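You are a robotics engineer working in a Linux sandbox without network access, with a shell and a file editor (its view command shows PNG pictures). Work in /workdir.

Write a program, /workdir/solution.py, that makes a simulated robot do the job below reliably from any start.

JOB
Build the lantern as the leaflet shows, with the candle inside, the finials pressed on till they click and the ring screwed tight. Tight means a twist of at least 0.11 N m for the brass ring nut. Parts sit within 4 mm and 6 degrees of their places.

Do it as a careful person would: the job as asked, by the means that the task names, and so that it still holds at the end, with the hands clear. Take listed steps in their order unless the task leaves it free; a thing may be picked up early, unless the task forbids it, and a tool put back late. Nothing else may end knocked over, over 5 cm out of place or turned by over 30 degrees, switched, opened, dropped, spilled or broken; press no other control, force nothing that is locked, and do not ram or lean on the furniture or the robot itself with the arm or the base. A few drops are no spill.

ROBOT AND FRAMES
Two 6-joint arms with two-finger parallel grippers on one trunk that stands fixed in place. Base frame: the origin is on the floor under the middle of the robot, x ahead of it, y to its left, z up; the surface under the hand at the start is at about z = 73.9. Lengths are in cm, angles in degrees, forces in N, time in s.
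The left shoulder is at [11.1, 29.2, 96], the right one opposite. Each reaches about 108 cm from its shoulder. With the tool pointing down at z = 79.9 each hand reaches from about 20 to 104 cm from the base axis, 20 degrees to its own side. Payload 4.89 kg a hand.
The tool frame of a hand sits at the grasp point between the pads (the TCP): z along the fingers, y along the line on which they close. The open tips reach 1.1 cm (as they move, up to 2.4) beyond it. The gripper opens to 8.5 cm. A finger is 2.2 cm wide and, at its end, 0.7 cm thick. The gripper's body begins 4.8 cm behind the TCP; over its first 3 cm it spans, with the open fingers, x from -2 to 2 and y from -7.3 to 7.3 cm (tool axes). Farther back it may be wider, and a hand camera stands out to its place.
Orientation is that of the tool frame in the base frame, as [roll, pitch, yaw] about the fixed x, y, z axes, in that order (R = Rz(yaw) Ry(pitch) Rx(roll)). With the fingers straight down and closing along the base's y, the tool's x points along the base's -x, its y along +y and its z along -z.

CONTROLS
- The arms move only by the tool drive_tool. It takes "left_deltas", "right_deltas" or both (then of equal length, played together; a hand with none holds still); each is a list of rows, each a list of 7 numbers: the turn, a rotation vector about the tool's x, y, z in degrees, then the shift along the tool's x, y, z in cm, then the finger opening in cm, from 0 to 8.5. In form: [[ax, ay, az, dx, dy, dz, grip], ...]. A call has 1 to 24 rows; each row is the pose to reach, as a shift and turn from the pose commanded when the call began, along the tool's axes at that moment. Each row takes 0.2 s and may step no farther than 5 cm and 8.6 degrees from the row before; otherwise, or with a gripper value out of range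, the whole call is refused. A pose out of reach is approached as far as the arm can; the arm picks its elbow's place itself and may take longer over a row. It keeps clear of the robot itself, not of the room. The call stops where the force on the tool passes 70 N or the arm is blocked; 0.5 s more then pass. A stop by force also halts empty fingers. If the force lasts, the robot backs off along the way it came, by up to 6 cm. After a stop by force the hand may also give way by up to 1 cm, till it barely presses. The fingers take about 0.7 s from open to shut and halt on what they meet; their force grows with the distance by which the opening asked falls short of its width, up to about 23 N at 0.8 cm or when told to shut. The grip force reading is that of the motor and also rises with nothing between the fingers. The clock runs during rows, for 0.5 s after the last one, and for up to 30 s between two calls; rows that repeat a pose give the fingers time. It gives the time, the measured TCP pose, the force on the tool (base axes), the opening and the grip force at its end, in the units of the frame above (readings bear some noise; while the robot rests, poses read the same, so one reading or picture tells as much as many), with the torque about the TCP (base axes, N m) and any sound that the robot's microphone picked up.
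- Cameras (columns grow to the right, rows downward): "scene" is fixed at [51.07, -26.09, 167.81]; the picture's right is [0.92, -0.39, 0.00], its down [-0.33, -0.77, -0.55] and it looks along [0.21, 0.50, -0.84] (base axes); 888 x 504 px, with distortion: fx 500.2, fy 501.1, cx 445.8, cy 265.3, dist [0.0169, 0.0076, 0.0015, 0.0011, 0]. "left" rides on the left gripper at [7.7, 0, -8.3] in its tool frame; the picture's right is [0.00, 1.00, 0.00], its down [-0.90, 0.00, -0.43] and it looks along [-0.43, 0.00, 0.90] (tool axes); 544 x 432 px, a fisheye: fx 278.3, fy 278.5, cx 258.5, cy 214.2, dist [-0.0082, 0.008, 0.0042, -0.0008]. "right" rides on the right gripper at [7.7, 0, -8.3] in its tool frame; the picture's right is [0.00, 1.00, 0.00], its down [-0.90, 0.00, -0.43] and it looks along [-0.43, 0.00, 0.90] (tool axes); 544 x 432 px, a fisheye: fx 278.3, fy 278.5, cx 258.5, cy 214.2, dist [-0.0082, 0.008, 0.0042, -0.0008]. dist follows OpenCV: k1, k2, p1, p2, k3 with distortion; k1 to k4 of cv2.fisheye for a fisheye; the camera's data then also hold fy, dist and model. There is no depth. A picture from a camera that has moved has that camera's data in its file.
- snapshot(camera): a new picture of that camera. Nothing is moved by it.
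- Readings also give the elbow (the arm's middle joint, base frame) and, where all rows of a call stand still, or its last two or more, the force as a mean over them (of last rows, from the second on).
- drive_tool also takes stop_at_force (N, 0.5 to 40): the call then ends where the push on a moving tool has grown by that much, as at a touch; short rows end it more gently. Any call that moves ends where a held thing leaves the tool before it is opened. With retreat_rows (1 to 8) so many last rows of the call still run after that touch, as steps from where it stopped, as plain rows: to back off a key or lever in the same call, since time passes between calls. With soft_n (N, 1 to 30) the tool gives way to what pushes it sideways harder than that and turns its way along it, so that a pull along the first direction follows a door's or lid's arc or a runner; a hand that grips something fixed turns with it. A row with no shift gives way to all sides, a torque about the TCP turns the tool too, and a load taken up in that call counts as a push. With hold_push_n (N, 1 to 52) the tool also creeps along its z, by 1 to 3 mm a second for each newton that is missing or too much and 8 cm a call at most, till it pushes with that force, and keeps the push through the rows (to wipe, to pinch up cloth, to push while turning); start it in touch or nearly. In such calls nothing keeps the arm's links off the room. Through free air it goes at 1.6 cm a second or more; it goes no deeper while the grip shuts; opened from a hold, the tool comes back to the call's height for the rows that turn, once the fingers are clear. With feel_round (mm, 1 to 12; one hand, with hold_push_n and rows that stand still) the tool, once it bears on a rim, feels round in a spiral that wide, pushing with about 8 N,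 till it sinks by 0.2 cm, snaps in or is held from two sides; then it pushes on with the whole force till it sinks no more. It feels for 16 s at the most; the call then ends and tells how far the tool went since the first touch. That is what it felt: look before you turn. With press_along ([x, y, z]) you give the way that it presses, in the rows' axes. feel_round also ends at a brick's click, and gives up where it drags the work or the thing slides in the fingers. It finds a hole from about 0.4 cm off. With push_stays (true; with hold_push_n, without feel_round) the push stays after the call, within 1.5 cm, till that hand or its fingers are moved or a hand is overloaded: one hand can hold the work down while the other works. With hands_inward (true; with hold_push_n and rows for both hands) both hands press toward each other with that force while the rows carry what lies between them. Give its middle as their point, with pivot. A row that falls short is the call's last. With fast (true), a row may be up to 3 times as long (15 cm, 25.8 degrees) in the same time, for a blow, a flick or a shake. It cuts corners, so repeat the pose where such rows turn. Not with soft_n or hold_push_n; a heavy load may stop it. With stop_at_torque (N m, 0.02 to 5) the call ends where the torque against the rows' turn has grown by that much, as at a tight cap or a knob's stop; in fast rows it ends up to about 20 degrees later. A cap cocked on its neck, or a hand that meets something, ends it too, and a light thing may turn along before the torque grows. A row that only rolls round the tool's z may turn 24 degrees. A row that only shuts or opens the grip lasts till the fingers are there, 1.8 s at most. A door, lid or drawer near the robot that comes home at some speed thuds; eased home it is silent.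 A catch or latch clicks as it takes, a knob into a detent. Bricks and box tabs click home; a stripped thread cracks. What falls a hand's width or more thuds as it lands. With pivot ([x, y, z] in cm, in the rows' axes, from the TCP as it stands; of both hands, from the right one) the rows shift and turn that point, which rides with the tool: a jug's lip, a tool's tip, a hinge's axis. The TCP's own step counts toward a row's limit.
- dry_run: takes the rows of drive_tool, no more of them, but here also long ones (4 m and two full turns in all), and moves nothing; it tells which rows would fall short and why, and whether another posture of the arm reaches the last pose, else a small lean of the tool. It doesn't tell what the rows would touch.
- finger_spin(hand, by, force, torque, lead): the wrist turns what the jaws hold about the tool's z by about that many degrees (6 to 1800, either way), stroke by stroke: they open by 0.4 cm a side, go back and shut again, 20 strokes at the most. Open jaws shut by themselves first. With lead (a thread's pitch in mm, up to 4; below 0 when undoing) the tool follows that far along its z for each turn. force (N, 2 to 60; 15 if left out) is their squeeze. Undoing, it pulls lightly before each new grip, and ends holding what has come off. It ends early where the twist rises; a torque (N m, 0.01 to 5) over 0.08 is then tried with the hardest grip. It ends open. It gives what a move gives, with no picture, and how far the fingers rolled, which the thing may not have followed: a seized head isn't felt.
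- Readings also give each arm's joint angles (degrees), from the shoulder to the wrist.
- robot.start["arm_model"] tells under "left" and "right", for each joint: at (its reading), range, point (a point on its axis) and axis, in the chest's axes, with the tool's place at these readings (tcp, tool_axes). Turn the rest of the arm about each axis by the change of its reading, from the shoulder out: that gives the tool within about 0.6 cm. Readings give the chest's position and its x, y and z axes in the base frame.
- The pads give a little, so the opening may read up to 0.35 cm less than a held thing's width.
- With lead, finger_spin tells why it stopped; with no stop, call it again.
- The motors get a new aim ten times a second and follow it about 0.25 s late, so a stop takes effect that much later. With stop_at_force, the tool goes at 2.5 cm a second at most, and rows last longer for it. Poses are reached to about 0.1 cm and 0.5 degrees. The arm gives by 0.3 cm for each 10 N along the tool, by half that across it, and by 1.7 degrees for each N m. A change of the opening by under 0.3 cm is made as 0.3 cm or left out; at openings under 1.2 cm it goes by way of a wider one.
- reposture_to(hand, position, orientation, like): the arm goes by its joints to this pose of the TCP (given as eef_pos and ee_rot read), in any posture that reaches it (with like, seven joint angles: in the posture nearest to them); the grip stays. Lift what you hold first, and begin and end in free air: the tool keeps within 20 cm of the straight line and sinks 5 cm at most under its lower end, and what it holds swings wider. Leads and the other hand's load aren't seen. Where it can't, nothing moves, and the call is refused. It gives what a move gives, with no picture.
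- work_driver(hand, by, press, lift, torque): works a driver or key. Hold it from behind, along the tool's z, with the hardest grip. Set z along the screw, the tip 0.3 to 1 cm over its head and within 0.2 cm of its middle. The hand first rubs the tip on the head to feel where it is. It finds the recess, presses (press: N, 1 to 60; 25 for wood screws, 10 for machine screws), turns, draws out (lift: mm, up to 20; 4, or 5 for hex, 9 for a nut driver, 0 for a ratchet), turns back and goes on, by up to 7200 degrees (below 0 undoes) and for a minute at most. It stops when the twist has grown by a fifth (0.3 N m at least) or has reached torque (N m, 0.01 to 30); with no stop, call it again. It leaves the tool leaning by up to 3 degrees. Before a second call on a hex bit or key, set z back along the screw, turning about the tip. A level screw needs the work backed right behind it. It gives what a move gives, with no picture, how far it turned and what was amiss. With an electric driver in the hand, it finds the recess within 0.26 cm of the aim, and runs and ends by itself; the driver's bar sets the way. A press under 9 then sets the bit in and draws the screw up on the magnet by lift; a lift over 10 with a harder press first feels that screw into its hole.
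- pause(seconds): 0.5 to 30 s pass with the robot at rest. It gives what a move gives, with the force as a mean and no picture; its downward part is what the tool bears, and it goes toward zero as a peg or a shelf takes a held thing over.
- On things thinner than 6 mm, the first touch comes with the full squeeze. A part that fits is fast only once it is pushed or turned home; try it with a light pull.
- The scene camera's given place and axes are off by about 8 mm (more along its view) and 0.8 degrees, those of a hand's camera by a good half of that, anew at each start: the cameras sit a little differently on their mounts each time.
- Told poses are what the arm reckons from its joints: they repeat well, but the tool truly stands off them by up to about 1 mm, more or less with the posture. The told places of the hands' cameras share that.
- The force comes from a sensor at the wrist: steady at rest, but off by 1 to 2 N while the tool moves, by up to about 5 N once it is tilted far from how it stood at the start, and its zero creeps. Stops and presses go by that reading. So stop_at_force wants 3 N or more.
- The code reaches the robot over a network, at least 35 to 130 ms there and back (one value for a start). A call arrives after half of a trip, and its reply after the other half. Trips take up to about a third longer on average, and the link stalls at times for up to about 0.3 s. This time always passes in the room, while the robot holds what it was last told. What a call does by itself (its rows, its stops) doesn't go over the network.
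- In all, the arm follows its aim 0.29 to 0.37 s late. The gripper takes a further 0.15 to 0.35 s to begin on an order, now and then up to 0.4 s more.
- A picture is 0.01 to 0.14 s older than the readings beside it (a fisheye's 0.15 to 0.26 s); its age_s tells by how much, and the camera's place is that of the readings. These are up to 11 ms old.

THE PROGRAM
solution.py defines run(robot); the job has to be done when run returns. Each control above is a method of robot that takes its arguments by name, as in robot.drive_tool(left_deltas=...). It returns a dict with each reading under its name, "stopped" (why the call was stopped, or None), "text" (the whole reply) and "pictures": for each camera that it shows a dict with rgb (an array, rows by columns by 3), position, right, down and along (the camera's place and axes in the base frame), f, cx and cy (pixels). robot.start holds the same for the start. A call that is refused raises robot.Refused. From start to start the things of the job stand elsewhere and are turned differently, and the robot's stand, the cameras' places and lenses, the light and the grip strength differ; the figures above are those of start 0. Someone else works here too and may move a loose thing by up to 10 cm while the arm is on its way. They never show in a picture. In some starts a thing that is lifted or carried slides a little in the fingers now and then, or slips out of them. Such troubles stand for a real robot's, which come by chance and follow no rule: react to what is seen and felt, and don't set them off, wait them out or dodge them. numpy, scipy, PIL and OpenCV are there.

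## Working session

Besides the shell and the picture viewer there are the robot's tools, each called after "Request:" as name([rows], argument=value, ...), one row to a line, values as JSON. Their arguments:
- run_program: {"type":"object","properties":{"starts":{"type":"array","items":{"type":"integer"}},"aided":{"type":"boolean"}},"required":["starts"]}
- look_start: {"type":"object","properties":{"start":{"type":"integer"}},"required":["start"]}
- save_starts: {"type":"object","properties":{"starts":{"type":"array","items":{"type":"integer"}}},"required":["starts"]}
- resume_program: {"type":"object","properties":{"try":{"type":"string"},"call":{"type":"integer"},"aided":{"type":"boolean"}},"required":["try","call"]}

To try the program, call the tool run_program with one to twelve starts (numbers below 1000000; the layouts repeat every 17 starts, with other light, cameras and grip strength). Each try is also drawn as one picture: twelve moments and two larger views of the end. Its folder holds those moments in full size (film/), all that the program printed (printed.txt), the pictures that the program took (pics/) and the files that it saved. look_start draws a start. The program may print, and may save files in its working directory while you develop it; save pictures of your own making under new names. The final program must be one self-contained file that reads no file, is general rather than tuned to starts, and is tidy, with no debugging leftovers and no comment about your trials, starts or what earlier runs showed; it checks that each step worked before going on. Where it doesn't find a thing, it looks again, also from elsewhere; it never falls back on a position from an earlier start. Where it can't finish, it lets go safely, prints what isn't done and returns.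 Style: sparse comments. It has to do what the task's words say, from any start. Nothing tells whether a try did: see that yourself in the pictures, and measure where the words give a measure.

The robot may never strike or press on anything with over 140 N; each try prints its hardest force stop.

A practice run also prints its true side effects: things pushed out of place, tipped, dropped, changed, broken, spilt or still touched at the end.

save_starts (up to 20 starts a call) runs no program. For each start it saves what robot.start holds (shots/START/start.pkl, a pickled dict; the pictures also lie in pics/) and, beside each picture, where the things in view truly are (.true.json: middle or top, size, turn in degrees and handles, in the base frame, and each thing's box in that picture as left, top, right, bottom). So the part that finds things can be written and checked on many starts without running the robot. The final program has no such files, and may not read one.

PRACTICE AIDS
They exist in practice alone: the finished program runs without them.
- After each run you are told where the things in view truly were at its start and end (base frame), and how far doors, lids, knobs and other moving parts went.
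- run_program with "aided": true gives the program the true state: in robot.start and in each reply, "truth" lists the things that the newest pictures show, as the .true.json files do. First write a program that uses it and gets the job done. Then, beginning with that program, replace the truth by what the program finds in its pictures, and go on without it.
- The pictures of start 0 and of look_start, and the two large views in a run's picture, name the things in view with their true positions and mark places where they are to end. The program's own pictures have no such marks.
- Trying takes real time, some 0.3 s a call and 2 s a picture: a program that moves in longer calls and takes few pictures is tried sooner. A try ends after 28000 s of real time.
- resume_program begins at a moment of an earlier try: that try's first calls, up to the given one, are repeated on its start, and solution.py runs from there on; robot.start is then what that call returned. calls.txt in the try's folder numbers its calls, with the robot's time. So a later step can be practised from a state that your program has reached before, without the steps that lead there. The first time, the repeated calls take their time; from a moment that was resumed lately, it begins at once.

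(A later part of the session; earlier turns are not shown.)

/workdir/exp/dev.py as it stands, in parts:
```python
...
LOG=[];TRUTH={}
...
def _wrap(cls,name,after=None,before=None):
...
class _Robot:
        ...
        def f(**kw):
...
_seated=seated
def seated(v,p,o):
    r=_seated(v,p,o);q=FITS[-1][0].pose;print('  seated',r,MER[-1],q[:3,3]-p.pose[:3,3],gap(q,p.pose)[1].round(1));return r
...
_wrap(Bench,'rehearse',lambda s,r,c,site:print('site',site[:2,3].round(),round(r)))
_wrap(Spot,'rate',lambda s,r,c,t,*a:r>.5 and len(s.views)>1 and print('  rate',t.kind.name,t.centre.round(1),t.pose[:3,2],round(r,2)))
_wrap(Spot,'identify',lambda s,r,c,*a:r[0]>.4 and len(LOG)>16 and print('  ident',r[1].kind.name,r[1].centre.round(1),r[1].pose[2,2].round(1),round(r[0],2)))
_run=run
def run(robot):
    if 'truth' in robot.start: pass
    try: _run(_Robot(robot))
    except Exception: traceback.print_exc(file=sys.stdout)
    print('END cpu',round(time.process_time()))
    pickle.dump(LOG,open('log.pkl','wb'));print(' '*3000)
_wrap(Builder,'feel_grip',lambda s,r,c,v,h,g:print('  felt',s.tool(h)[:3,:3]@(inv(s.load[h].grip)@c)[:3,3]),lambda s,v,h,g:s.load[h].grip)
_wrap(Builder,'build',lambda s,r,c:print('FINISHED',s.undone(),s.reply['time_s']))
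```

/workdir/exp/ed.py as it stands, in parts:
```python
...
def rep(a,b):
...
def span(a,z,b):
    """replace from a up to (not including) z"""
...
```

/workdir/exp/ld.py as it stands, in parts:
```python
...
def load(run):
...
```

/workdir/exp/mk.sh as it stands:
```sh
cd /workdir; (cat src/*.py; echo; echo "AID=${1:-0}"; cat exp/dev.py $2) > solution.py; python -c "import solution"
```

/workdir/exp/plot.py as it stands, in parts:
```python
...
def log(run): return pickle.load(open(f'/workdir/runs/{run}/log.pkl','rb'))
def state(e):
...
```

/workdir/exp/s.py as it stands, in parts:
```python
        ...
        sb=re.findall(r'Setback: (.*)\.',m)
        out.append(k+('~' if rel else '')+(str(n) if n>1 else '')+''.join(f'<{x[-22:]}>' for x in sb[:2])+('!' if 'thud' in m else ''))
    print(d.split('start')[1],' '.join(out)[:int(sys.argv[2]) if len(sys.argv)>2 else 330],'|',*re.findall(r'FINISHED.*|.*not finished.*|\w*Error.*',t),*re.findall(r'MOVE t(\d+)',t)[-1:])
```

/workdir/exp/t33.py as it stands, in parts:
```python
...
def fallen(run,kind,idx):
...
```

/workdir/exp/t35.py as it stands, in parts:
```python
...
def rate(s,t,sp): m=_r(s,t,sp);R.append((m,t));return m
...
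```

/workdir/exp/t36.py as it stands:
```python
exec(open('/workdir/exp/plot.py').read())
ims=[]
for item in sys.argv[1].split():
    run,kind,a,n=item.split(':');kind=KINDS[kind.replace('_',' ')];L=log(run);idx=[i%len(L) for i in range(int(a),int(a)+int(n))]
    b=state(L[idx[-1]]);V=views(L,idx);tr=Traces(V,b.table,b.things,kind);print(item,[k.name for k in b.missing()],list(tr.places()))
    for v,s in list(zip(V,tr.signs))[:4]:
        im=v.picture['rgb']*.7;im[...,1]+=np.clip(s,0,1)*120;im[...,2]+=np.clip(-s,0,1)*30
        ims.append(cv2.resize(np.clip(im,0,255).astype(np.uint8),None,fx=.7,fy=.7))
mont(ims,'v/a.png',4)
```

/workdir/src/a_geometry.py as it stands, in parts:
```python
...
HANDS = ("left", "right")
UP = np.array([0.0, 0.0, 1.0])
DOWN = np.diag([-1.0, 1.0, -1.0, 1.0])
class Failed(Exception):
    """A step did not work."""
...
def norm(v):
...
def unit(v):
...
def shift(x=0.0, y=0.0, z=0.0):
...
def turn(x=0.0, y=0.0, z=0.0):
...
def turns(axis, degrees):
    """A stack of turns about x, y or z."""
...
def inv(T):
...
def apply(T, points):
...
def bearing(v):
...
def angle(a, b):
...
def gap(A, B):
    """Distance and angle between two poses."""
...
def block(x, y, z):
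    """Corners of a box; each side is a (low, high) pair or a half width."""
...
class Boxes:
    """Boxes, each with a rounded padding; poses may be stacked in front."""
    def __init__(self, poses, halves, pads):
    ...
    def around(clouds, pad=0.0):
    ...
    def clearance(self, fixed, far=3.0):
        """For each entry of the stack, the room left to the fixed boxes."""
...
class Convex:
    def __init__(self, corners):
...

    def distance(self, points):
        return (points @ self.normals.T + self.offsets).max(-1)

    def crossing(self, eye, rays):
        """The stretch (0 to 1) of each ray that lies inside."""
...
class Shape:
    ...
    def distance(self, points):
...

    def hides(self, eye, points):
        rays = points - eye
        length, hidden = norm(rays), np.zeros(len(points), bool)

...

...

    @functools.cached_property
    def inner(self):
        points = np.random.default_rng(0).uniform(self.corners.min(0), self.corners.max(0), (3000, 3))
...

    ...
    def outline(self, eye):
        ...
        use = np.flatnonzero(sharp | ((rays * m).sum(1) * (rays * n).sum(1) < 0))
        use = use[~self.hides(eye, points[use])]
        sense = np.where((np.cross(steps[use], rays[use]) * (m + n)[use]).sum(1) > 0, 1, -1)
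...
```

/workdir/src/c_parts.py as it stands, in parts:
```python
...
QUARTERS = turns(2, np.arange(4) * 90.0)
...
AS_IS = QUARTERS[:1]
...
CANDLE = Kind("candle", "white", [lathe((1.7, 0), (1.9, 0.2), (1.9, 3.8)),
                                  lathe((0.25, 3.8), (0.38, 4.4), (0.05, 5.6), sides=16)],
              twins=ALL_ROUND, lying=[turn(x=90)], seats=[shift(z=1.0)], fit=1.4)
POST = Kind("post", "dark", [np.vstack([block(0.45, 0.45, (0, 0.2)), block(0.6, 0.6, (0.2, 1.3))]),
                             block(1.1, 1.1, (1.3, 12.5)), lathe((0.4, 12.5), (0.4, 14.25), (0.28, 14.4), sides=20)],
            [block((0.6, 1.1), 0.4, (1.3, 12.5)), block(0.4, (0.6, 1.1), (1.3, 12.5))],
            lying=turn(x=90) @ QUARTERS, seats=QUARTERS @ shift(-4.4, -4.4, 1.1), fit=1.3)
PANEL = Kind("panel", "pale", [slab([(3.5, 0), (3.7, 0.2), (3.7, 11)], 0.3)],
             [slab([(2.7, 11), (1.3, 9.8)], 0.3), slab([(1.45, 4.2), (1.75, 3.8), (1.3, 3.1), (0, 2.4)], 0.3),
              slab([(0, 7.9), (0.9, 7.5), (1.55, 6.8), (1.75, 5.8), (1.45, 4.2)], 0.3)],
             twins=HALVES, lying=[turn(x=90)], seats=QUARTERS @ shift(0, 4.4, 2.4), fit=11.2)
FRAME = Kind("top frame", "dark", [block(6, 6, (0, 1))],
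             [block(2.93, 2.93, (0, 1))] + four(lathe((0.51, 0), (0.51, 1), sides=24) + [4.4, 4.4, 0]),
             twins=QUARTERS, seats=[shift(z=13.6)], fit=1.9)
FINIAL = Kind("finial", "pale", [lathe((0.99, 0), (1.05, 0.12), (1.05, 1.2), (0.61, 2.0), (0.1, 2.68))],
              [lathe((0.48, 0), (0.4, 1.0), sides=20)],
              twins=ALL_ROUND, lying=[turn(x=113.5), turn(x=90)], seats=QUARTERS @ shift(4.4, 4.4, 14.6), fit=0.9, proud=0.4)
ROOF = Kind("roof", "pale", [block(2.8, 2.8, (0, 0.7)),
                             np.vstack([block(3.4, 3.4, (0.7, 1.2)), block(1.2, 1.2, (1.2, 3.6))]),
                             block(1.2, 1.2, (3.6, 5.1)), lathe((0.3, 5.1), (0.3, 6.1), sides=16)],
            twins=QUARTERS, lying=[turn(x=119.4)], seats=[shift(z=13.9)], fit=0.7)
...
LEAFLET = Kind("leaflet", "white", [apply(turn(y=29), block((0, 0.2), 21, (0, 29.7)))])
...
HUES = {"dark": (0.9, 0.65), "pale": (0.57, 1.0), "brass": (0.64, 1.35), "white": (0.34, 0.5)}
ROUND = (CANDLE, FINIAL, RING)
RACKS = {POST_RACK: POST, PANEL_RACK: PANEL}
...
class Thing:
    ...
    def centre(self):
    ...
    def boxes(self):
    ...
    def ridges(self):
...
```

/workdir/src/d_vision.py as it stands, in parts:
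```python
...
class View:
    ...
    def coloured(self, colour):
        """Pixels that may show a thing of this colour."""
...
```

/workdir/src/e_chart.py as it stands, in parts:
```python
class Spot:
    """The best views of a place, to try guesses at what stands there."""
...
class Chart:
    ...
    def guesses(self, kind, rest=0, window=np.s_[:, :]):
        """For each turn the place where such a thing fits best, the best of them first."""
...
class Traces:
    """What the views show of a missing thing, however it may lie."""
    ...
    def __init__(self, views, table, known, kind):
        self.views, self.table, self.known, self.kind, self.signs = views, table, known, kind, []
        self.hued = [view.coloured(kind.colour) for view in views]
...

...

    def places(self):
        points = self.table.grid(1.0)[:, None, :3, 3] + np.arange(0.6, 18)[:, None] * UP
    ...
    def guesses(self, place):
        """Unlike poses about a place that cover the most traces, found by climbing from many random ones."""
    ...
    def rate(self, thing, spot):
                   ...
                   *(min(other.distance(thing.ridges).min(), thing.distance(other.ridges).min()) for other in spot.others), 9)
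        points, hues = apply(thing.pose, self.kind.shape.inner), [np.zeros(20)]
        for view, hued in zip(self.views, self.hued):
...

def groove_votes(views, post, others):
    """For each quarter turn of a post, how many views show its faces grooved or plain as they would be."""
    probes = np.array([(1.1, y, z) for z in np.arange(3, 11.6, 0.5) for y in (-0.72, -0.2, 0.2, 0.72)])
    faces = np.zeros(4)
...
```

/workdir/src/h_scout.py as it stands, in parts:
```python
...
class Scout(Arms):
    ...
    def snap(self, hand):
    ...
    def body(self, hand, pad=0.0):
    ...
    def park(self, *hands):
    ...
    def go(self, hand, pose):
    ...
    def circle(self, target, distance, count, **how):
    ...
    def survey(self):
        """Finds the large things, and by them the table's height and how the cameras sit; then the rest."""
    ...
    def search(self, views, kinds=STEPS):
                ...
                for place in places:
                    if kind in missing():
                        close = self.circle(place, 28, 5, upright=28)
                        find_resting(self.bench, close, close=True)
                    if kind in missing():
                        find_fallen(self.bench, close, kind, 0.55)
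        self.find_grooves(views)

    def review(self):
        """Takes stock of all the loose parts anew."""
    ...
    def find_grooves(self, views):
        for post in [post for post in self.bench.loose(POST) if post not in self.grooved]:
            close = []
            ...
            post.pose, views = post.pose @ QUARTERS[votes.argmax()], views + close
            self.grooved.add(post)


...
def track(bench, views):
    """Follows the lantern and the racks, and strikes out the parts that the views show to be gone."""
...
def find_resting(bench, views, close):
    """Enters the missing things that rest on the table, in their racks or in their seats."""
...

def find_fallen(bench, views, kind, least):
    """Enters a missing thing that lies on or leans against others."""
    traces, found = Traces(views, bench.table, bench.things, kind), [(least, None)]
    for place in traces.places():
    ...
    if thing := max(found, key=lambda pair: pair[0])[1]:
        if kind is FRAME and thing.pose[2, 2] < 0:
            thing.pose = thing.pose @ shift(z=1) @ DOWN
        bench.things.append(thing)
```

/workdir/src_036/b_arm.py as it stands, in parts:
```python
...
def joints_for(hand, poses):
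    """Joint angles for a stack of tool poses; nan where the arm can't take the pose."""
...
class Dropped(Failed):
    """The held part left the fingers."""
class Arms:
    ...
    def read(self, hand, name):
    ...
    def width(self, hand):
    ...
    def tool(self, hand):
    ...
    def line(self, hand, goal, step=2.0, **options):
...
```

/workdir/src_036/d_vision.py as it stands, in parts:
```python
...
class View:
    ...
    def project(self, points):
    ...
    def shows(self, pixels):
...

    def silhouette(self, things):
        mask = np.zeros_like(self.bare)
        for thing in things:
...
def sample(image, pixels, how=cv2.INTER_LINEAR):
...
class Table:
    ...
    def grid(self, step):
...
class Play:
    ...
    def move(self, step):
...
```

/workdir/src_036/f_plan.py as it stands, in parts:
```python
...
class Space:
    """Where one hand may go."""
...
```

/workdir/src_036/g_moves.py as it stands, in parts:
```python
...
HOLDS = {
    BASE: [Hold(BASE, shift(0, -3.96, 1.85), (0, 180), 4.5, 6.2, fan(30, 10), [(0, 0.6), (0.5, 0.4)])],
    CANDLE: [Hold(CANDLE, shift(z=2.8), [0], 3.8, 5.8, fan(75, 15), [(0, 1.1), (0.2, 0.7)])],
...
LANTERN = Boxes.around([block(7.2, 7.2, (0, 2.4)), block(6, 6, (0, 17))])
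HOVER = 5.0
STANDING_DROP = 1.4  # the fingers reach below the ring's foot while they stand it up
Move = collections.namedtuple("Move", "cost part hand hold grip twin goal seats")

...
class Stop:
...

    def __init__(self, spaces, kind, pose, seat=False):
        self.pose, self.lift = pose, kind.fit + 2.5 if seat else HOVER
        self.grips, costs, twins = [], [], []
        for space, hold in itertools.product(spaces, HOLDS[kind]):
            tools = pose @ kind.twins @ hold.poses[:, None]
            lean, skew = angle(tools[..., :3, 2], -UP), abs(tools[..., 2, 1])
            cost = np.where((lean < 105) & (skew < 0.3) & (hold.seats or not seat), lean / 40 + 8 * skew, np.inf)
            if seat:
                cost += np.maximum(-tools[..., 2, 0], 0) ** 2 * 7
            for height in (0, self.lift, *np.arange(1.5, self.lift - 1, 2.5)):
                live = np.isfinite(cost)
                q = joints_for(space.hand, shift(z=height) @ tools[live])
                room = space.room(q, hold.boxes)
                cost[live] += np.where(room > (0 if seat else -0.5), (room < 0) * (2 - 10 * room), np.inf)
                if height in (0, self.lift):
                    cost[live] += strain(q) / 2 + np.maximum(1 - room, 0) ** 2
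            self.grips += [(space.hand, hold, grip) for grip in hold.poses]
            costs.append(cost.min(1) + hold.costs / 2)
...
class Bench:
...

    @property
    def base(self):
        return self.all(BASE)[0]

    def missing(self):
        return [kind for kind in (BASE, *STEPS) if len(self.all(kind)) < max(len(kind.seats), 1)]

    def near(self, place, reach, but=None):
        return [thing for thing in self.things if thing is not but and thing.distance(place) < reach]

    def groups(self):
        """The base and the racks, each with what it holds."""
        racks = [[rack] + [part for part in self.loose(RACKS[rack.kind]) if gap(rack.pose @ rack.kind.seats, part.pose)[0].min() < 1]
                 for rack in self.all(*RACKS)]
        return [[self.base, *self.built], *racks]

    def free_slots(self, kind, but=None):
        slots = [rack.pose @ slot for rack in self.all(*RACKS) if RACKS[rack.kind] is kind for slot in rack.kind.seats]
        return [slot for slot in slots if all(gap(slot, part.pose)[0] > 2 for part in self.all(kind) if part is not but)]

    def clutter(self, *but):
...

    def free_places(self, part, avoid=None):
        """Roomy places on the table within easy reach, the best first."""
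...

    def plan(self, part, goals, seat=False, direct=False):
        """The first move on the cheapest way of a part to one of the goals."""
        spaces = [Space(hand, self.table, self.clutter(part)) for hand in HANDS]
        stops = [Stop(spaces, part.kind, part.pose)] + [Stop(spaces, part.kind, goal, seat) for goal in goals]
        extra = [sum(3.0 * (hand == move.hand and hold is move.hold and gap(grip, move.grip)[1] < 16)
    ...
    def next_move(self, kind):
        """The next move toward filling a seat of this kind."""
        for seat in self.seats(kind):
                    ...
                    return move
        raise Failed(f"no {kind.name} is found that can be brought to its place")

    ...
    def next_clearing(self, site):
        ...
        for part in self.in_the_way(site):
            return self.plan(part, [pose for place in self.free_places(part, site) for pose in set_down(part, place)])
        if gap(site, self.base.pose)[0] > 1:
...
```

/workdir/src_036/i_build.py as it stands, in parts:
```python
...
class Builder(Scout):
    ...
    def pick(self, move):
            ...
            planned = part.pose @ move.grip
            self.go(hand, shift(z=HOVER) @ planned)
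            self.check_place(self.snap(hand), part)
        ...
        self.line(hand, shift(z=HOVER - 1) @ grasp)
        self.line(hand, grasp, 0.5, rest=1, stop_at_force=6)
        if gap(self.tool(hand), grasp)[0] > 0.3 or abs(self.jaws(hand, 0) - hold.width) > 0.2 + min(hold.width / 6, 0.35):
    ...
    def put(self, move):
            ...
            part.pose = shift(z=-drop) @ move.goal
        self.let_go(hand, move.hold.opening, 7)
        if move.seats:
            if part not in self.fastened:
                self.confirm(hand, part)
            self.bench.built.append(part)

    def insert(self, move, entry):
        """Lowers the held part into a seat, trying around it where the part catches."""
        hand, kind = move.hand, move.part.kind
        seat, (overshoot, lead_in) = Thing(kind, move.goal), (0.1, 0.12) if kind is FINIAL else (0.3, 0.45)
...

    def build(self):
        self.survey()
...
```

View /workdir/v/a.png

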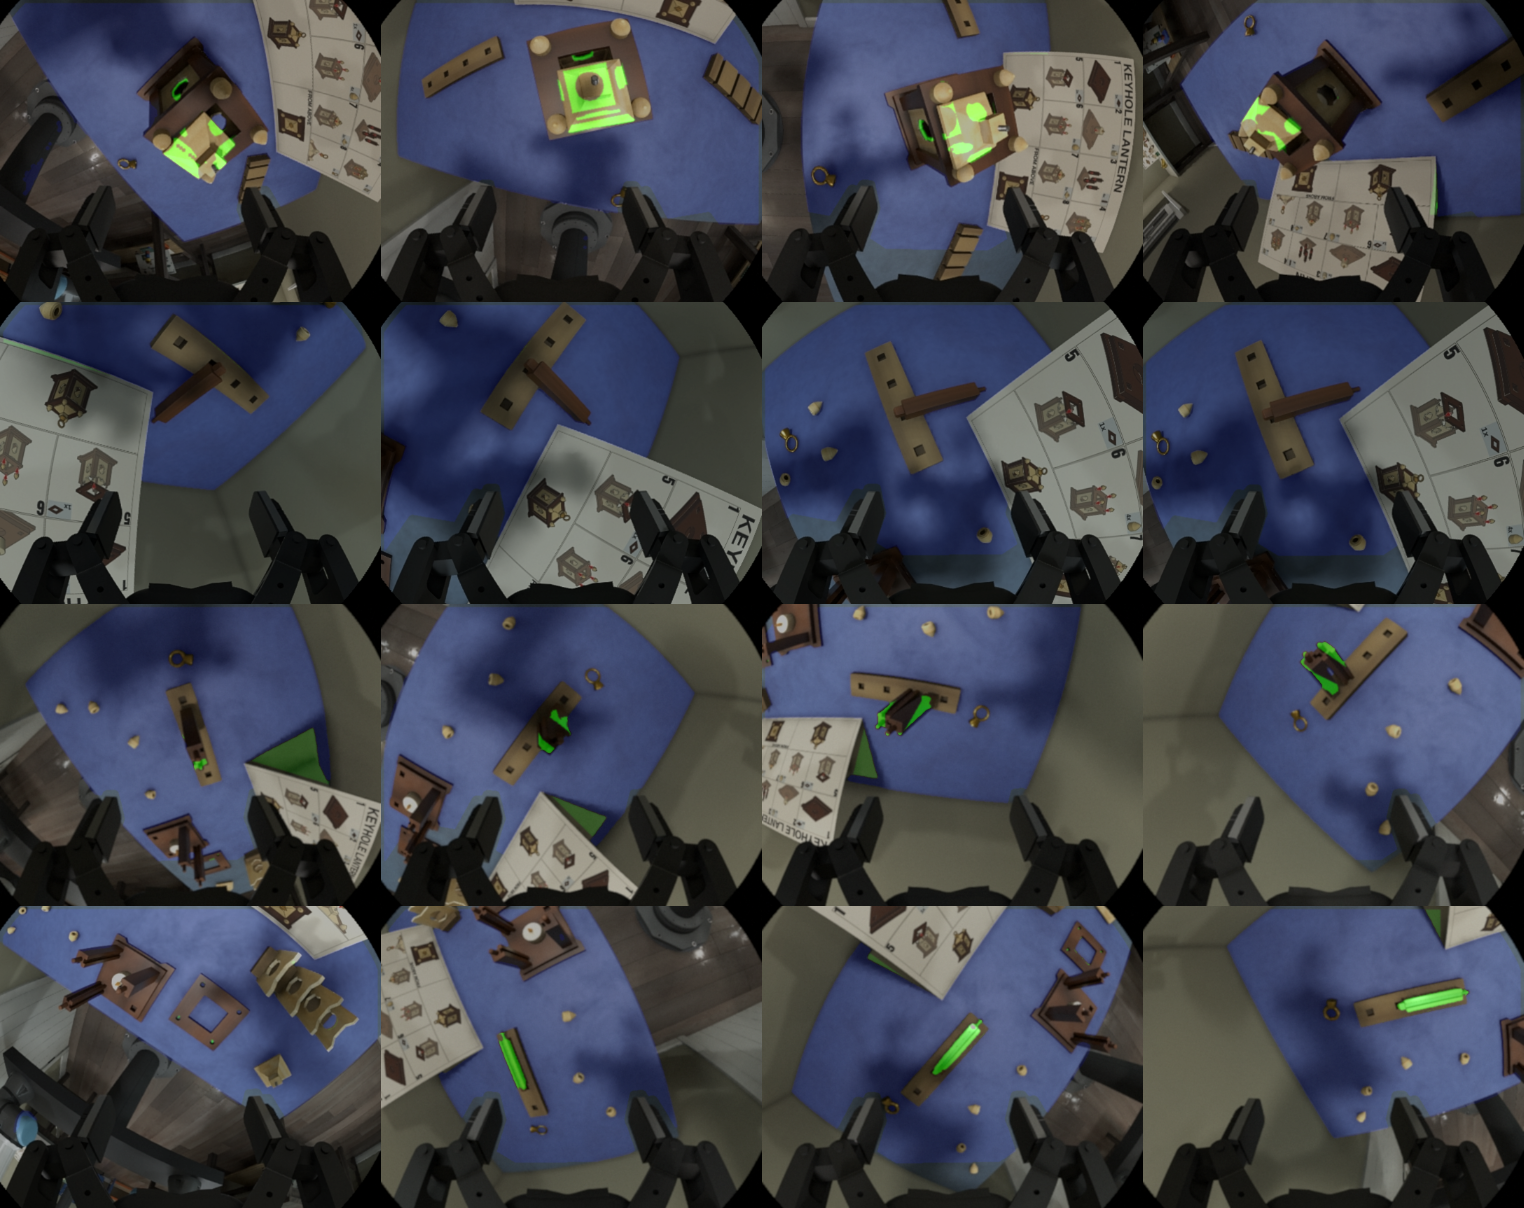

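```bash
cd /workdir && python - <<'E'
exec(open('/workdir/exp/ed.py').read())
span('''    def hides(self, eye, points):
        rays = points - eye''','''    @functools.cached_property
    def inner''','''    def entry(self, eye, points):
        """The share of the way from the eye to each point at which it meets the shape; 1 if it doesn't."""
        rays = points - eye
        length, share = norm(rays), np.ones(len(points))

        def passing(body):
            along = np.clip(rays @ (body.centre - eye) / length ** 2, 0, 1)
            return norm(eye + rays * along[:, None] - body.centre) < body.radius

        for solid in self.solids if passing(self).any() else ():
            if len(near := np.flatnonzero(passing(solid))):
                enter, leave = solid.crossing(eye, rays[near])
                inside = leave - enter
                for cut in self.cuts:
                    a, b = cut.crossing(eye, rays[near])
                    inside -= np.maximum(np.minimum(b, leave) - np.maximum(a, enter), 0)
                share[near] = np.minimum(share[near], np.where(inside * length[near] > 0.04, enter, 1))
        return share

''')
rep("use = use[~self.hides(eye, points[use])]","use = use[self.entry(eye, points[use]) == 1]")
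span('''    def hides(self, eye, points):
        back''',None,'''    def entry(self, eye, points):
        back = inv(self.pose)
        return self.kind.shape.entry(apply(back, eye), apply(back, points))

    def hides(self, eye, points):
        return self.entry(eye, points) < 1
''')
rep('''    def silhouette(self, things):
        mask = np.zeros_like(self.bare)''','''    def foremost(self, things):
        """For each pixel of a hand's camera, the number of the thing that it should show, and how far off that is."""
        picture, (high, wide) = self.picture, self.bare.shape
        lens = np.array([[picture["f"], 0, picture["cx"]], [0, picture["fy"], picture["cy"]], [0, 0, 1]])
        pixels = np.dstack(np.meshgrid(np.arange(0.5, wide, 2), np.arange(0.5, high, 2)))
        flat = cv2.fisheye.undistortPoints(pixels.reshape(-1, 1, 2), lens, np.array(picture["dist"], float))[:, 0]
        ends = apply(self.pose, 150 * unit(np.c_[flat, np.ones(len(flat))]))
        depths = 150 * np.float32([thing.entry(self.eye, ends).reshape(pixels.shape[:2]) for thing in things])
        return [image.repeat(2, 0).repeat(2, 1) for image in (np.where(depths.min(0) < 150, depths.argmin(0), -1), depths.min(0))]

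    def silhouette(self, things):
        mask = np.zeros_like(self.bare)''')
span('''        self.views, self.table, self.known, self.kind, self.signs = views''','''    def places(self):''','''        self.views, self.table, self.known, self.kind = views, table, known, kind
        self.signs, self.depths = [], []
        alike = np.uint8([(thing.kind.colour == "dark") == (kind.colour == "dark") or thing.kind is LEAFLET for thing in known])
        rim = np.vstack([np.linspace(a, b, 40) for a, b in itertools.pairwise(block(*table.half - 1, 0)[[0, 2, 6, 4, 0]])])
        for view in views:
            beyond = cv2.fillPoly(np.ones_like(view.bare), [view.project(apply(table.pose, rim)).astype(np.int32)], 0)
            front, depth = view.foremost(known)
            expected = cv2.dilate(np.where(front < 0, beyond, alike[front]), np.ones((5, 5)))
            sign = np.where(view.coloured(kind.colour), 1.0 - expected, -1.0 - view.bare) * view.open_area
            self.signs.append(cv2.GaussianBlur(sign.astype(np.float32), (0, 0), 1))
            self.depths.append(depth)

    def readings(self, points):
        """For each view, how much it speaks for the thing being at these points, and whether it shows them."""
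        for view, sign, depth in zip(self.views, self.signs, self.depths):
            pixels = view.project(points)
            yield sample(sign, pixels), view.shows(pixels) & (norm(points - view.eye) < sample(depth, pixels, cv2.INTER_NEAREST))

    def at(self, points):
        return sum((sign * seen for sign, seen in self.readings(points)), 0 * points[..., 0])

''')
span('''        points, hues = apply(thing.pose, self.kind.shape.inner)''','''

def groove_votes''','''        signs = np.hstack([sign[seen] for sign, seen in self.readings(apply(thing.pose, self.kind.shape.inner))] + [-1] * 10)
        return 0.8 * edges + np.minimum(signs, 0.2).mean() - max(abs(room) - 0.2, 0) / 2
''')
E
sed -i 's/b=state(L\[idx\[-1\]\]);V=views(L,idx);/b=state(L[idx[-1]]);V=views(L,idx);[b.strike(t) for t in b.loose(kind) if t.upset or Spot(V,t.centre,[]).shows_gone(t)];/' exp/t35.py exp/t36.py
python exp/t35.py "035_start19:roof:-5:5 035_start20:top_frame:-10:5 035_start25:post:-9:5 035_start21:post:29:4 035_start21:post:-5:5 035_start18:post:54:5"
```

```text
035_start19:roof:-5:5 6s | 0.33 [78.2 -3.  90.8][0.1 0.2 1. ] | 0.23 [78.5 -2.2 89.5][ 0.4  0.5 -0.8] | 0.17 [78.7 -3.  90.3][ 0.7  0.2 -0.6]
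035_start20:top_frame:-10:5 9s | 0.60 [72.7 -4.3 81.2][ 0.  -0.9  0.5] | 0.57 [72.8 -4.3 81.2][-0.   0.8 -0.5] | 0.55 [72.8 -4.3 81.2][-0.   0.8 -0.5]
035_start25:post:-9:5 3s | 0.85 [95.6 26.7 75.9][ 1.  -0.2 -0.2] | 0.83 [95.6 26.7 75.9][ 1.  -0.2 -0.2] | 0.74 [95.6 26.8 75.9][ 1.  -0.2 -0.2]
035_start21:post:29:4 3s | -0.02 [89.3 38.1 82.1][ 0.1  0.2 -1. ] | -0.08 [89.4 38.  82.2][ 0.1  0.2 -1. ] | -0.08 [89.3 37.6 82.1][ 0.1  0.2 -1. ]
035_start21:post:-5:5 5s | 0.74 [87.6 29.3 76.9][-0.2 -1.  -0. ] | 0.71 [87.7 29.8 76.9][ 0.2  1.  -0. ] | 0.71 [87.5 29.3 76.9][-0.2 -1.   0. ]
035_start18:post:54:5 3s | 0.37 [ 77.  -40.   78.6][-0.9  0.4 -0.1] | 0.30 [ 77.  -40.1  79.1][-0.9  0.4 -0.4] | 0.21 [ 77.1 -40.3  78. ][-0.9  0.4 -0.1]
```

View /workdir/v/a.png

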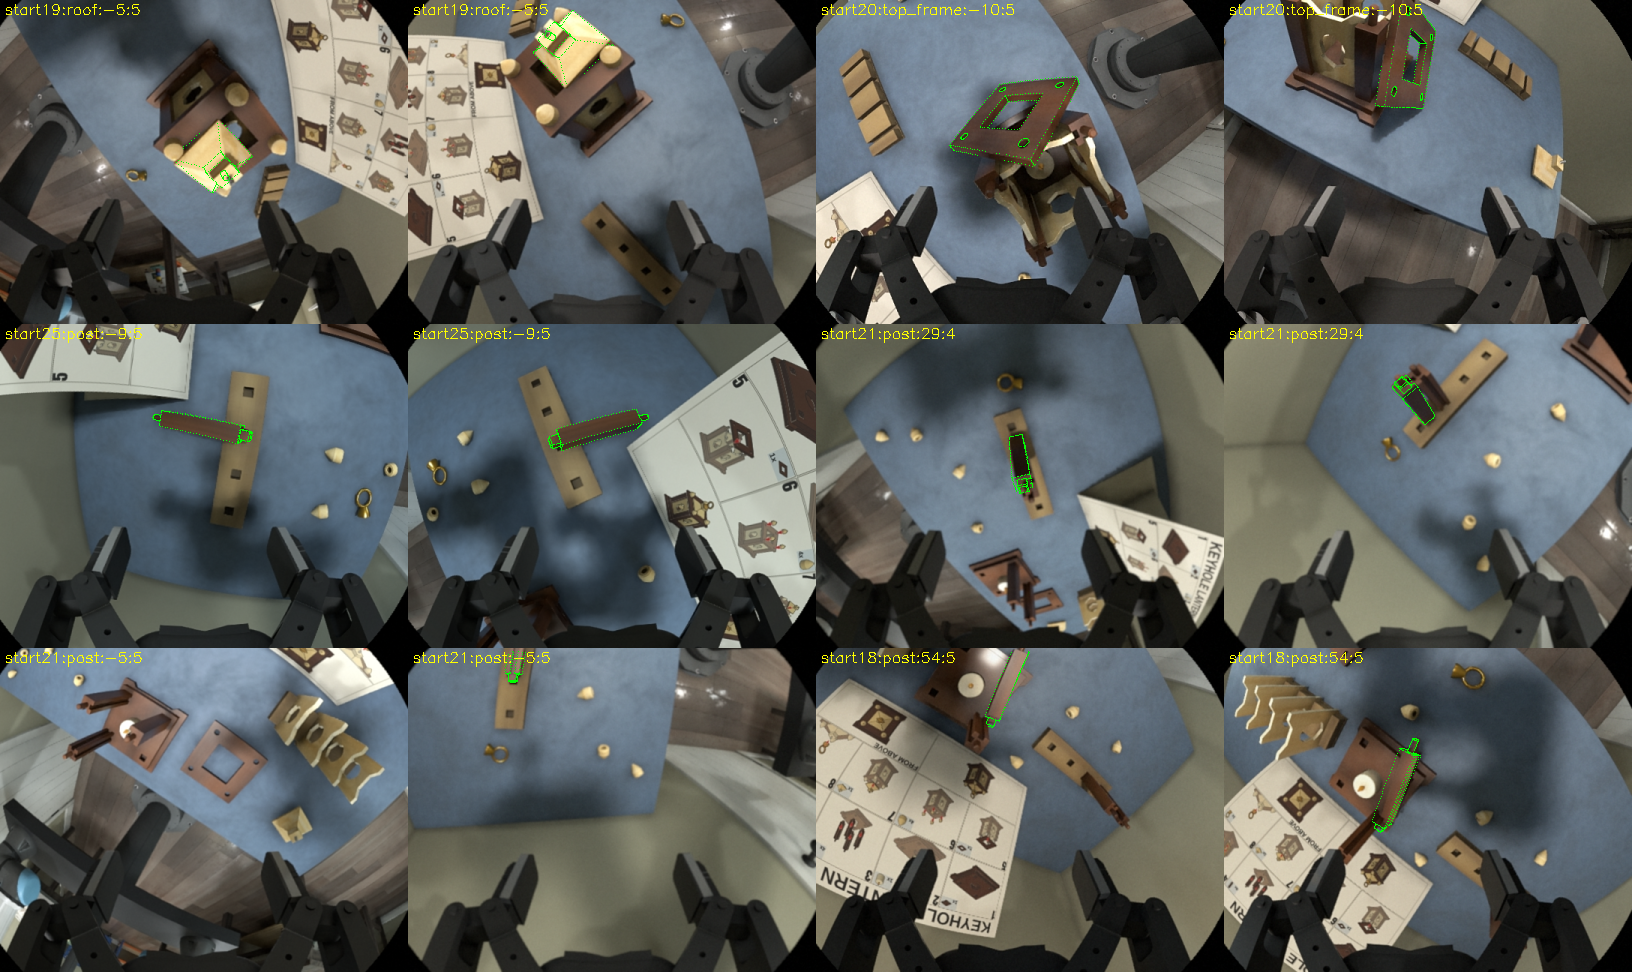

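```bash
cd /workdir && python - <<'E'
exec(open('/workdir/exp/ed.py').read())
rep('''        return 0.8 * edges + np.minimum(signs, 0.2).mean() - max(abs(room) - 0.2, 0) / 2
''','''        return 0.8 * edges + np.minimum(signs, 0.2).mean() - max(abs(room) - 0.1, 0) / 3

    def best(self, place):
        """The likeliest pose about a place, bettered by jolting it, and how well it suits."""
        spot = Spot(self.views, place, [other for other in self.known if other.distance(place) < 20])
        found = [(self.rate(thing, spot), thing) for thing in itertools.islice(self.guesses(place), 10)]
        chance, middle = np.random.default_rng(0), shift(*self.kind.shape.centre)
        for count in range(45):
            found.sort(key=lambda pair: -pair[0])
            if found[0][0] < count / 100 - 0.1:
                break
            jolt = shift(*chance.normal(0, 0.5, 3)) @ turn(*chance.normal(0, 30 / self.kind.shape.radius, 3))
            if self.kind in RACKS.values():
                jolt = jolt @ turn(y=180 * (count % 4 == 0)) @ turn(z=chance.normal(0, 15) * (self.kind is POST))
            thing = Thing(self.kind, found[count % 3][1].pose @ middle @ jolt @ inv(middle))
            found.append((self.rate(thing, spot), thing))
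        return max(found, key=lambda pair: pair[0])
''')
span('''    traces, found = Traces(views, bench.table, bench.things, kind), [(least, None)]''','''        if kind is FRAME and''','''    traces = Traces(views, bench.table, bench.things, kind)
    if thing := max([(least, None), *map(traces.best, traces.places())], key=lambda pair: pair[0])[1]:
''')
E
python exp/t35.py "035_start19:roof:-5:5 035_start20:top_frame:-10:5 035_start25:post:-9:5 035_start21:post:29:4 035_start21:post:-5:5 035_start18:post:54:5 035_start19:roof:-41:5 035_start18:post:35:5"
```

```text
035_start19:roof:-5:5 12s | 0.76 [78.3 -3.5 91.1][0.2 0.1 1. ] | 0.76 [78.3 -3.5 91.1][0.2 0.1 1. ] | 0.75 [78.3 -3.5 91.1][0.2 0.1 1. ]
035_start20:top_frame:-10:5 15s | 0.63 [72.7 -4.3 81.2][ 0.  -0.9  0.5] | 0.63 [72.7 -4.3 81.2][ 0.  -0.9  0.5] | 0.62 [72.7 -4.3 81.2][ 0.  -0.8  0.5]
035_start25:post:-9:5 5s | 0.85 [95.6 26.7 75.9][ 1.  -0.2 -0.2] | 0.84 [95.6 26.7 75.9][ 1.  -0.2 -0.2] | 0.84 [95.6 26.7 75.9][ 1.  -0.2 -0.2]
035_start21:post:29:4 4s | 0.13 [89.4 38.  82.2][ 0.1  0.2 -1. ] | 0.12 [89.4 37.9 82.7][-0.1 -0.2  1. ] | 0.11 [89.4 38.  82.2][ 0.1  0.2 -1. ]
035_start21:post:-5:5 9s | 0.74 [87.5 29.3 76.9][-0.2 -1.  -0. ] | 0.74 [87.6 29.3 76.8][-0.2 -1.  -0. ] | 0.73 [87.6 29.3 76.8][-0.2 -1.  -0. ]
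035_start18:post:54:5 6s | 0.51 [ 77.2 -39.9  77. ][ 0.9 -0.3  0. ] | 0.49 [ 77.3 -39.9  77. ][-0.9  0.3 -0.1] | 0.47 [ 77.7 -39.9  77.1][ 0.9 -0.4 -0. ]
035_start19:roof:-41:5 11s | 0.75 [78.3 -3.5 91.1][0.2 0.1 1. ] | 0.75 [78.3 -3.5 91.1][0.2 0.1 1. ] | 0.75 [78.3 -3.5 91.1][0.2 0.1 1. ]
035_start18:post:35:5 6s | 0.55 [ 77.1 -39.9  77. ][-0.9  0.4  0. ] | 0.54 [ 77.1 -39.9  77. ][-0.9  0.4  0. ] | 0.54 [ 77.1 -39.9  77. ][-0.9  0.4  0. ]
```

```bash
cd /workdir && sed -n '1,/^class Boxes/p' src/a_geometry.py | grep -n "^def \|^[A-Z]\|^class\|^import\|^from" | tr '\n' ';' && python - <<'E'
exec(open('/workdir/exp/ed.py').read())
rep('''ROUND = (CANDLE''','''# Turns end for end that leave a part looking much the same.
REVERSED = {POST: shift(z=13.8) @ turn(z=90) @ turn(x=180), PANEL: shift(z=11) @ DOWN, FRAME: shift(z=1) @ DOWN}
ROUND = (CANDLE''')
span('''            if self.kind in RACKS.values():
                jolt''','''            found.append((self.rate(thing, spot), thing))''','''            pose = found[count % 3][1].pose @ middle @ jolt @ turn(z=chance.normal(0, 15) * (self.kind is POST)) @ inv(middle)
            thing = Thing(self.kind, pose @ REVERSED[self.kind] if count % 4 == 0 and self.kind in REVERSED else pose)
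''')
rep('''            thing.pose = thing.pose @ shift(z=1) @ DOWN
''','''            thing.pose = thing.pose @ REVERSED[FRAME]
        thing.level(bench.table)
''')
rep('''    def distance(self, points):
        return self.kind.shape.distance(apply(inv(self.pose), points))
''','''    @property
    def tilted(self):
        return self.kind not in ROUND and self.pose[2, 2] < 0.99

    def level(self, table):
        """Lays it on the table if it nearly rests there, and tells whether it does."""
        rest = max((rest @ twin for rest in self.kind.rests for twin in self.kind.twins), key=lambda T: T[2, :3] @ self.pose[2, :3])
        foot, corners = self.pose @ inv(rest), self.kind.shape.corners
        pose = shift(*foot[:2, 3], table.height) @ turn(z=bearing(foot[:3, 0])) @ rest
        if rests := norm(apply(pose, corners) - apply(self.pose, corners)).max() < 0.4:
            self.pose = pose
        return rests

    def backed(self, tools, distance):
        """Tool poses drawn back from it: straight up, or along the fingers if it is tilted."""
        return tools @ shift(z=-distance) if self.tilted else shift(z=distance) @ tools

    def distance(self, points):
        return self.kind.shape.distance(apply(inv(self.pose), points))
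''')
span('''                    if kind in missing():
                        close = self.circle''','''        self.find_grooves(views)''','''                    if kind in missing():
                        find_near(self.bench, self.circle(place, 28, 5, upright=28), kind, 0.45 - 0.1 * widely)
''')
rep('''def find_fallen(bench''','''def find_near(bench, views, kind, least):
    """Enters a missing thing from close views, however it lies."""
    find_resting(bench, views, close=kind in ROUND)
    if kind in bench.missing():
        find_fallen(bench, views, kind, least)
    if kind in bench.missing() and kind not in ROUND:
        find_resting(bench, views, close=True)


def find_fallen(bench''')
# Stop
span('''    def __init__(self, spaces, kind, pose, seat=False):''','''            self.grips += [''','''    def __init__(self, spaces, kind, pose, seat=False):
        self.pose, part, lift = pose, Thing(kind, pose), kind.fit + 2.5 if seat else HOVER
        self.grips, costs, twins = [], [], []
        for space, hold in itertools.product(spaces, HOLDS[kind]):
            tools = pose @ kind.twins @ hold.poses[:, None]
            lean, skew = angle(tools[..., :3, 2], -UP), abs(tools[..., 2, 1])
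            usable = (lean < 105) & (skew < (0.8 if part.tilted else 0.3)) & (hold.seats or not seat)
            cost = np.where(usable, lean / 40 + 8 * skew + 7 * seat * np.maximum(-tools[..., 2, 0], 0) ** 2, np.inf)
            way = [shift(z=height) @ tools for height in (0, lift, *np.arange(1.5, lift - 1, 2.5))]
            for count, poses in enumerate(way + [part.backed(tools, back) for back in (2, HOVER) if part.tilted]):
                live = np.isfinite(cost)
                q = joints_for(space.hand, poses[live])
                room = space.room(q, hold.boxes)
                cost[live] += np.where(room > (0 if seat else -0.5), (room < 0) * (2 - 10 * room), np.inf)
                if count < 2:
                    cost[live] += strain(q) / 2 + np.maximum(1 - room, 0) ** 2
''')
span('''    def free_places(self, part, avoid=None):''','''    def plan(self''','''    def free_places(self, part, poses_at, avoid=None):
        """Batches of poses about roomy places on the table within easy reach, the best first."""
        places, fixed = self.table.grid(2.0), self.clutter(part) + LANTERN.at(self.base.pose if avoid is None else avoid, 4)
        shape = part.kind.shape
        size = np.ptp(shape.corners, axis=0).max() * 0.6
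        room = Boxes.around([block(0, 0, (0, 20))], size).at(places).clearance(fixed, 12.0)
        inset, reach = self.table.inset(places[:, :3, 3]) - size, np.array([span(hand, places) for hand in HANDS])
        cost = sum(12 / np.clip(spare, 2, 12) + 2 * np.maximum(2 - spare, 0) for spare in (room, inset))
        cost += np.maximum(reach.min(0) - 78, 0) / 3 + np.maximum(reach.min(0) - 84, 0)
        cost += Boxes.around([block(0, 0, (40, 40))]).at(places).clearance(self.table.boxes(), 35.0) / -6
        for stretch in (np.maximum(reach.max(0) - 84, 0) / 3, gap(places, part.pose)[0] / 15) * 2:
            best = np.argmin(cost + stretch)
            cost[gap(places, places[best])[0] < 7] = np.inf
            yield [pose for pose in poses_at(part, places[best])
                   if shape.boxes.at(pose[None]).clearance(fixed) > 0 and self.table.inset(apply(pose, shape.corners)).min() > 2]

    def layovers(self, part):
        """Batches of poses in which a part can be put down to take it anew."""
        yield [slot @ T for slot in self.free_slots(part.kind, part) for T in (QUARTERS if part.kind is POST else AS_IS)]
        yield from self.free_places(part, set_down)

''')
span('''        """The next move toward filling a seat of this kind."""''','''        raise Failed(f"no {kind.name} is found''','''        """The next move toward filling a seat of this kind; parts that have strayed from their rack go first."""
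        racked = sum(self.groups(), [])
        for stray in (True, False):
            parts = [part for part in self.loose(kind) if stray != (part in racked)]
            for seat in self.seats(kind):
                goals = [shift(z=kind.proud) @ self.base.pose @ seat]
                for part in sorted(parts, key=lambda part: self.plan(part, goals, True, direct=True).cost):
                    if np.isfinite((move := self.plan(part, goals, True)).cost):
                        return move
            for part in parts:
                if part.tilted and np.isfinite((move := self.plan(part, sum(self.free_places(part, as_it_is), []))).cost):
                    return move
''')
rep('''[pose for place in self.free_places(part, site) for pose in set_down(part, place)]''','''sum(self.free_places(part, set_down, site), [])''')
open('/workdir/src/g_moves.py','a').write('''

def as_it_is(part, place):
    """Poses in which a part touches the table at a place, tilted as it is now."""
    pose = shift(*-part.centre[:2], -part.ridges[:, 2].min()) @ part.pose
    return list(place @ turns(2, np.arange(0.0, 360, 45)) @ pose)
''')
span('''            self.go(hand, shift(z=HOVER) @ planned)''','''        self.line(hand, grasp, 0.5''','''            self.go(hand, part.backed(planned, HOVER))
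            self.check_place(self.snap(hand), part)
            grasp = part.pose @ move.grip
            distance, swing = gap(planned, grasp)
            if distance < 0.5 and swing < 5:
                break
            q = joints_for(hand, np.array([grasp, shift(z=HOVER) @ grasp]))
            if swing > 40 or Space(hand, self.bench.table, self.bench.clutter(part)).room(q, hold.boxes).min() < 0:
                return False
        self.line(hand, part.backed(grasp, HOVER - 1))
''')
rep('''        self.let_go(hand, move.hold.opening, 7)
        if move.seats:''','''        self.let_go(hand, move.hold.opening, 7)
        if part.tilted and not part.level(self.bench.table):
            self.recover(move)
        if move.seats:''')
E
cat > /tmp/a.py <<'E'
exec(open('/workdir/exp/t33.py').read())
for run,kind,a in (('035_start19',ROOF,-5),('035_start20',FRAME,-10),('035_start25',POST,-9),('035_start21',POST,-5),('035_start18',POST,35)):
    b,V,p=fallen(run,kind,list(range(a,a+5)));t=time.time()
    for n in range(5):
        m=b.next_move(kind);T=m.part.pose@m.twin@m.grip
        print(run,m.part is p,m.hand,round(m.cost,1),HOLDS[kind].index(m.hold),'lean',angle(T[:3,2],-UP).round(),'skew',T[2,1].round(2),'->',m.goal[:3,3].round(),m.goal[:3,2],m.seats,round(time.time()-t))
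        if m.seats: break
        m.part.pose=m.goal
E
python /tmp/a.py
```

```text
2:import collections;3:import contextlib;4:import functools;5:import itertools;7:import cv2;8:import numpy as np;9:from scipy import ndimage;10:from scipy.sparse.csgraph import dijkstra;11:from scipy.spatial import ConvexHull;12:from scipy.spatial.transform import Rotation;14:HANDS = ("left", "right");15:UP = np.array([0.0, 0.0, 1.0]);16:DOWN = np.diag([-1.0, 1.0, -1.0, 1.0]);19:class Failed(Exception):;25:def norm(v):;29:def unit(v):;34:def shift(x=0.0, y=0.0, z=0.0):;40:def turn(x=0.0, y=0.0, z=0.0):;46:def turns(axis, degrees):;54:def turn_of(T):;58:def inv(T):;65:def apply(T, points):;69:def placed(T, position):;75:def bearing(v):;79:def angle(a, b):;83:def wrap(a, period=360.0):;87:def gap(A, B):;93:def between(A, B, step, swing):;100:def block(x, y, z):;105:def lathe(*profile, sides=32):;110:def slab(outline, half):;115:class Boxes:;035_start19 True left 4.3 0 lean 1.0 skew 0.01 -> [80. -3. 88.] [-0. -0.  1.] True 0
035_start20 True right 10.4 0 lean 52.0 skew -0.53 -> [73.  3. 87.] [-0. -0.  1.] True 0
035_start25 True left 13.2 5 lean 12.0 skew -0.01 -> [85. 17. 75.] [-0.68  0.73  0.  ] False 2
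035_start25 True left 6.7 0 lean 40.0 skew 0.0 -> [67.  0. 75.] [ 0. -0.  1.] True 2
035_start21 True left 8.2 0 lean 51.0 skew 0.12 -> [65.  5. 75.] [-0.  0.  1.] True 0
035_start18 True right 7.4 0 lean 40.0 skew -0.08 -> [ 78. -51.  74.] [0. 0. 1.] True 0
```

```bash
cd /workdir && python - <<'E'
exec(open('/workdir/exp/ed.py').read())
rep('''"cost part hand hold grip twin goal seats")''','''"cost part hand hold grip twin goal seats", defaults=[None] * 6)''')
rep('''        spaces = [Space(hand, self.table, self.clutter(part)) for hand in HANDS]
        stops =''','''        if not goals:
            return Move(np.inf, part)
        spaces = [Space(hand, self.table, self.clutter(part)) for hand in HANDS]
        stops =''')
rep('''        for post in [post for post in self.bench.loose(POST) if post not in self.grooved]:''','''        """Tells how the posts are turned; one that is set in the wrong way round counts as loose."""
        for post in [post for post in self.bench.all(POST) if post not in self.grooved]:''')
rep('''            self.grooved.add(post)
''','''            if not post.tilted:
                self.grooved.add(post)
            if votes.argmax() and post in self.bench.built:
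                self.bench.built.remove(post)
''')
rep('''            self.bench.built.append(part)

    def insert''','''            self.bench.built.append(part)
        if not part.tilted:
            self.find_grooves([])

    def insert''')
span('''    def build(self):''','''def seated(''','''    def inspect(self):
        """The parts of the finished lantern that don't look right."""
        top = [part for part in self.bench.built if part.kind in BEARERS]
        views = self.circle(top[0].centre, 28, 3, upright=35)
        return [f"the {part.kind.name} to set right" for part in top if not seated(views, part, self.bench.built)]

    def build(self):
        self.survey()
        site, patience, unsure = self.bench.best_site(), 130, False
        while self.undone() and patience > 0:
            patience -= 1
            try:
                if unsure:
                    self.review()
                    site, unsure = site if self.bench.built else self.bench.best_site(), False
                else:
                    self.advance(site)
            except (Failed, ValueError) as trouble:
                print(f"Setback: {trouble}.")
                patience, unsure = patience - 15, True
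                self.free_hands()
        return self.undone() or self.inspect()

    def withdraw(self):
        with contextlib.suppress(Failed):
            self.free_hands()
        for hand in HANDS:
            with contextlib.suppress(Failed):
                self.park(hand)


''')
span('''def run(robot):''',None,'''def run(robot):
    builder = Builder(robot)
    try:
        left = builder.build()
        print(f"Not done: {', '.join(left)}." if left else "The lantern is built.")
    except Failed as trouble:
        print(f"The lantern is not finished: {trouble}.")
    finally:
        builder.withdraw()
''')
E
cat > exp/drop.py <<'E'
import zlib
_S={}
_call=Arms.call
def _dcall(s,control,**k):
    if 'rng' not in _S:
        r=_S['rng']=np.random.default_rng(zlib.crc32(s.robot.start['pictures']['scene']['rgb'].tobytes())+SEED)
        _S['todo']=[(n,int(r.integers(4 if n in('post','panel','finial') else 1))) for n,p in DROPS if r.random()<p]
    if control=='drive_tool' and s.load and any(f.name=='go' for f in traceback.extract_stack()):
        (h,m),=s.load.items();n=m.part.kind.name;key=n,sum(t.kind is m.part.kind for t in s.bench.built)
        if (m.seats or n=='base') and key in _S['todo']:
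            _S['todo'].remove(key);rows=k[h+'_deltas'];i=int(_S['rng'].integers(max(len(rows)-4,1)));rows=rows[:i+3]
            for row in rows[i:]: row[6]=min(s.width(h)+2,8.5)
            _call(s,control,**{h+'_deltas':rows});print('  FORCED',n,s.tool(h)[:3,3].round(),'c',s.robot.n+1)
            _call(s,control,**{h+'_deltas':[[0]*7]*2})
            raise Dropped('forced drop')
    return _call(s,control,**k)
Arms.call=_dcall
SEED=0
DROPS=[('base',.25),('candle',.15),('post',.7),('panel',.7),('top frame',1),('top frame',.6),('finial',.15),('roof',1),('roof',1),('ring nut',.15)]
E
python - <<'E'
s=open('/workdir/exp/dev.py').read()
s+='''_wrap(Traces,'best',lambda s,r,c,p:print('  fallen',r[1].kind.name,r[1].centre.round(1),r[1].pose[:3,2],round(r[0],2),len(LOG)))
'''
s=s.replace("print('FINISHED',s.undone(),","print('FINISHED',r[:1],")
s=s.replace("r>.5 and len(s.views)>1 and print('  rate'","r>.5 and len(s.views)>1 and t.kind not in(POST,PANEL) and print('  rate'")
s=s.replace("r[0]>.4 and len(LOG)>16 and","r[0]>.55 and len(LOG)>22 and r[1].kind is not FINIAL and")
open('/workdir/exp/dev.py','w').write(s)
s=open('/workdir/exp/s.py').read().replace("f'<{x[-22:]}>'","'*' if x=='forced drop' else f'<{x[-22:]}>'");open('/workdir/exp/s.py','w').write(s)
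E
cat > /tmp/a.py <<'E'
exec(open('/workdir/exp/plot.py').read())
L=log('035_start21');b=state(L[-1])
find_near(b,[],POST,.4);print(b.missing());track(b,[]);print(len(b.things))
for s in (8,9,10,11,12,13):
    L=log(f'031_start{s}');k=next(i for i,e in enumerate(L) if e['tag']=='pick');b=state(L[k]);t=time.time();S=b.best_site();print(s,S[:2,3].round(),round(b.rehearse(S)),round(time.time()-t),[l for l in open(f'runs/031_start{s}/printed.txt').read().split('\n') if l.startswith('site')])
E
python /tmp/a.py; sh exp/mk.sh 0 exp/drop.py; cat src/*.py > /tmp/s.py; python -m pyflakes /tmp/s.py
```

```text
[<__main__.Kind object at 0x7fe95904d590>]
19
8 [71.  5.] 110 33 ['site [77.  6.] 162', 'site [71.  5.] 109', 'site [73.  7.] 109', 'site [72. -7.] 117', 'site [70. -9.] 117']
9 [75. -4.] 108 18 ['site [87.  0.] 262', 'site [71. -7.] 111', 'site [75. -4.] 108', 'site [78. -0.] 112', 'site [ 68. -23.] 112']
10 [ 71. -14.] 113 31 ['site [86.  8.] 259', 'site [ 71. -14.] 113', 'site [ 73. -14.] 113', 'site [78.  8.] 174', 'site [76.  6.] 177']
11 [75.  1.] 121 27 ['site [72. 23.] 220', 'site [72. 17.] 170', 'site [75.  1.] 121', 'site [75. 11.] 173', 'site [73. 21.] 169']
12 [74. -9.] 109 29 ['site [86. 19.] 208', 'site [74. -9.] 109', 'site [ 76. -11.] 115', 'site [73.  5.] 117', 'site [72. 17.] 173']
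13 [87. 24.] 108 36 ['site [87. 24.] 108', 'site [73.  8.] 114', 'site [77.  7.] 113', 'site [73. 10.] 114', 'site [75. 12.] 120']
python3.13: No module named pyflakes
```

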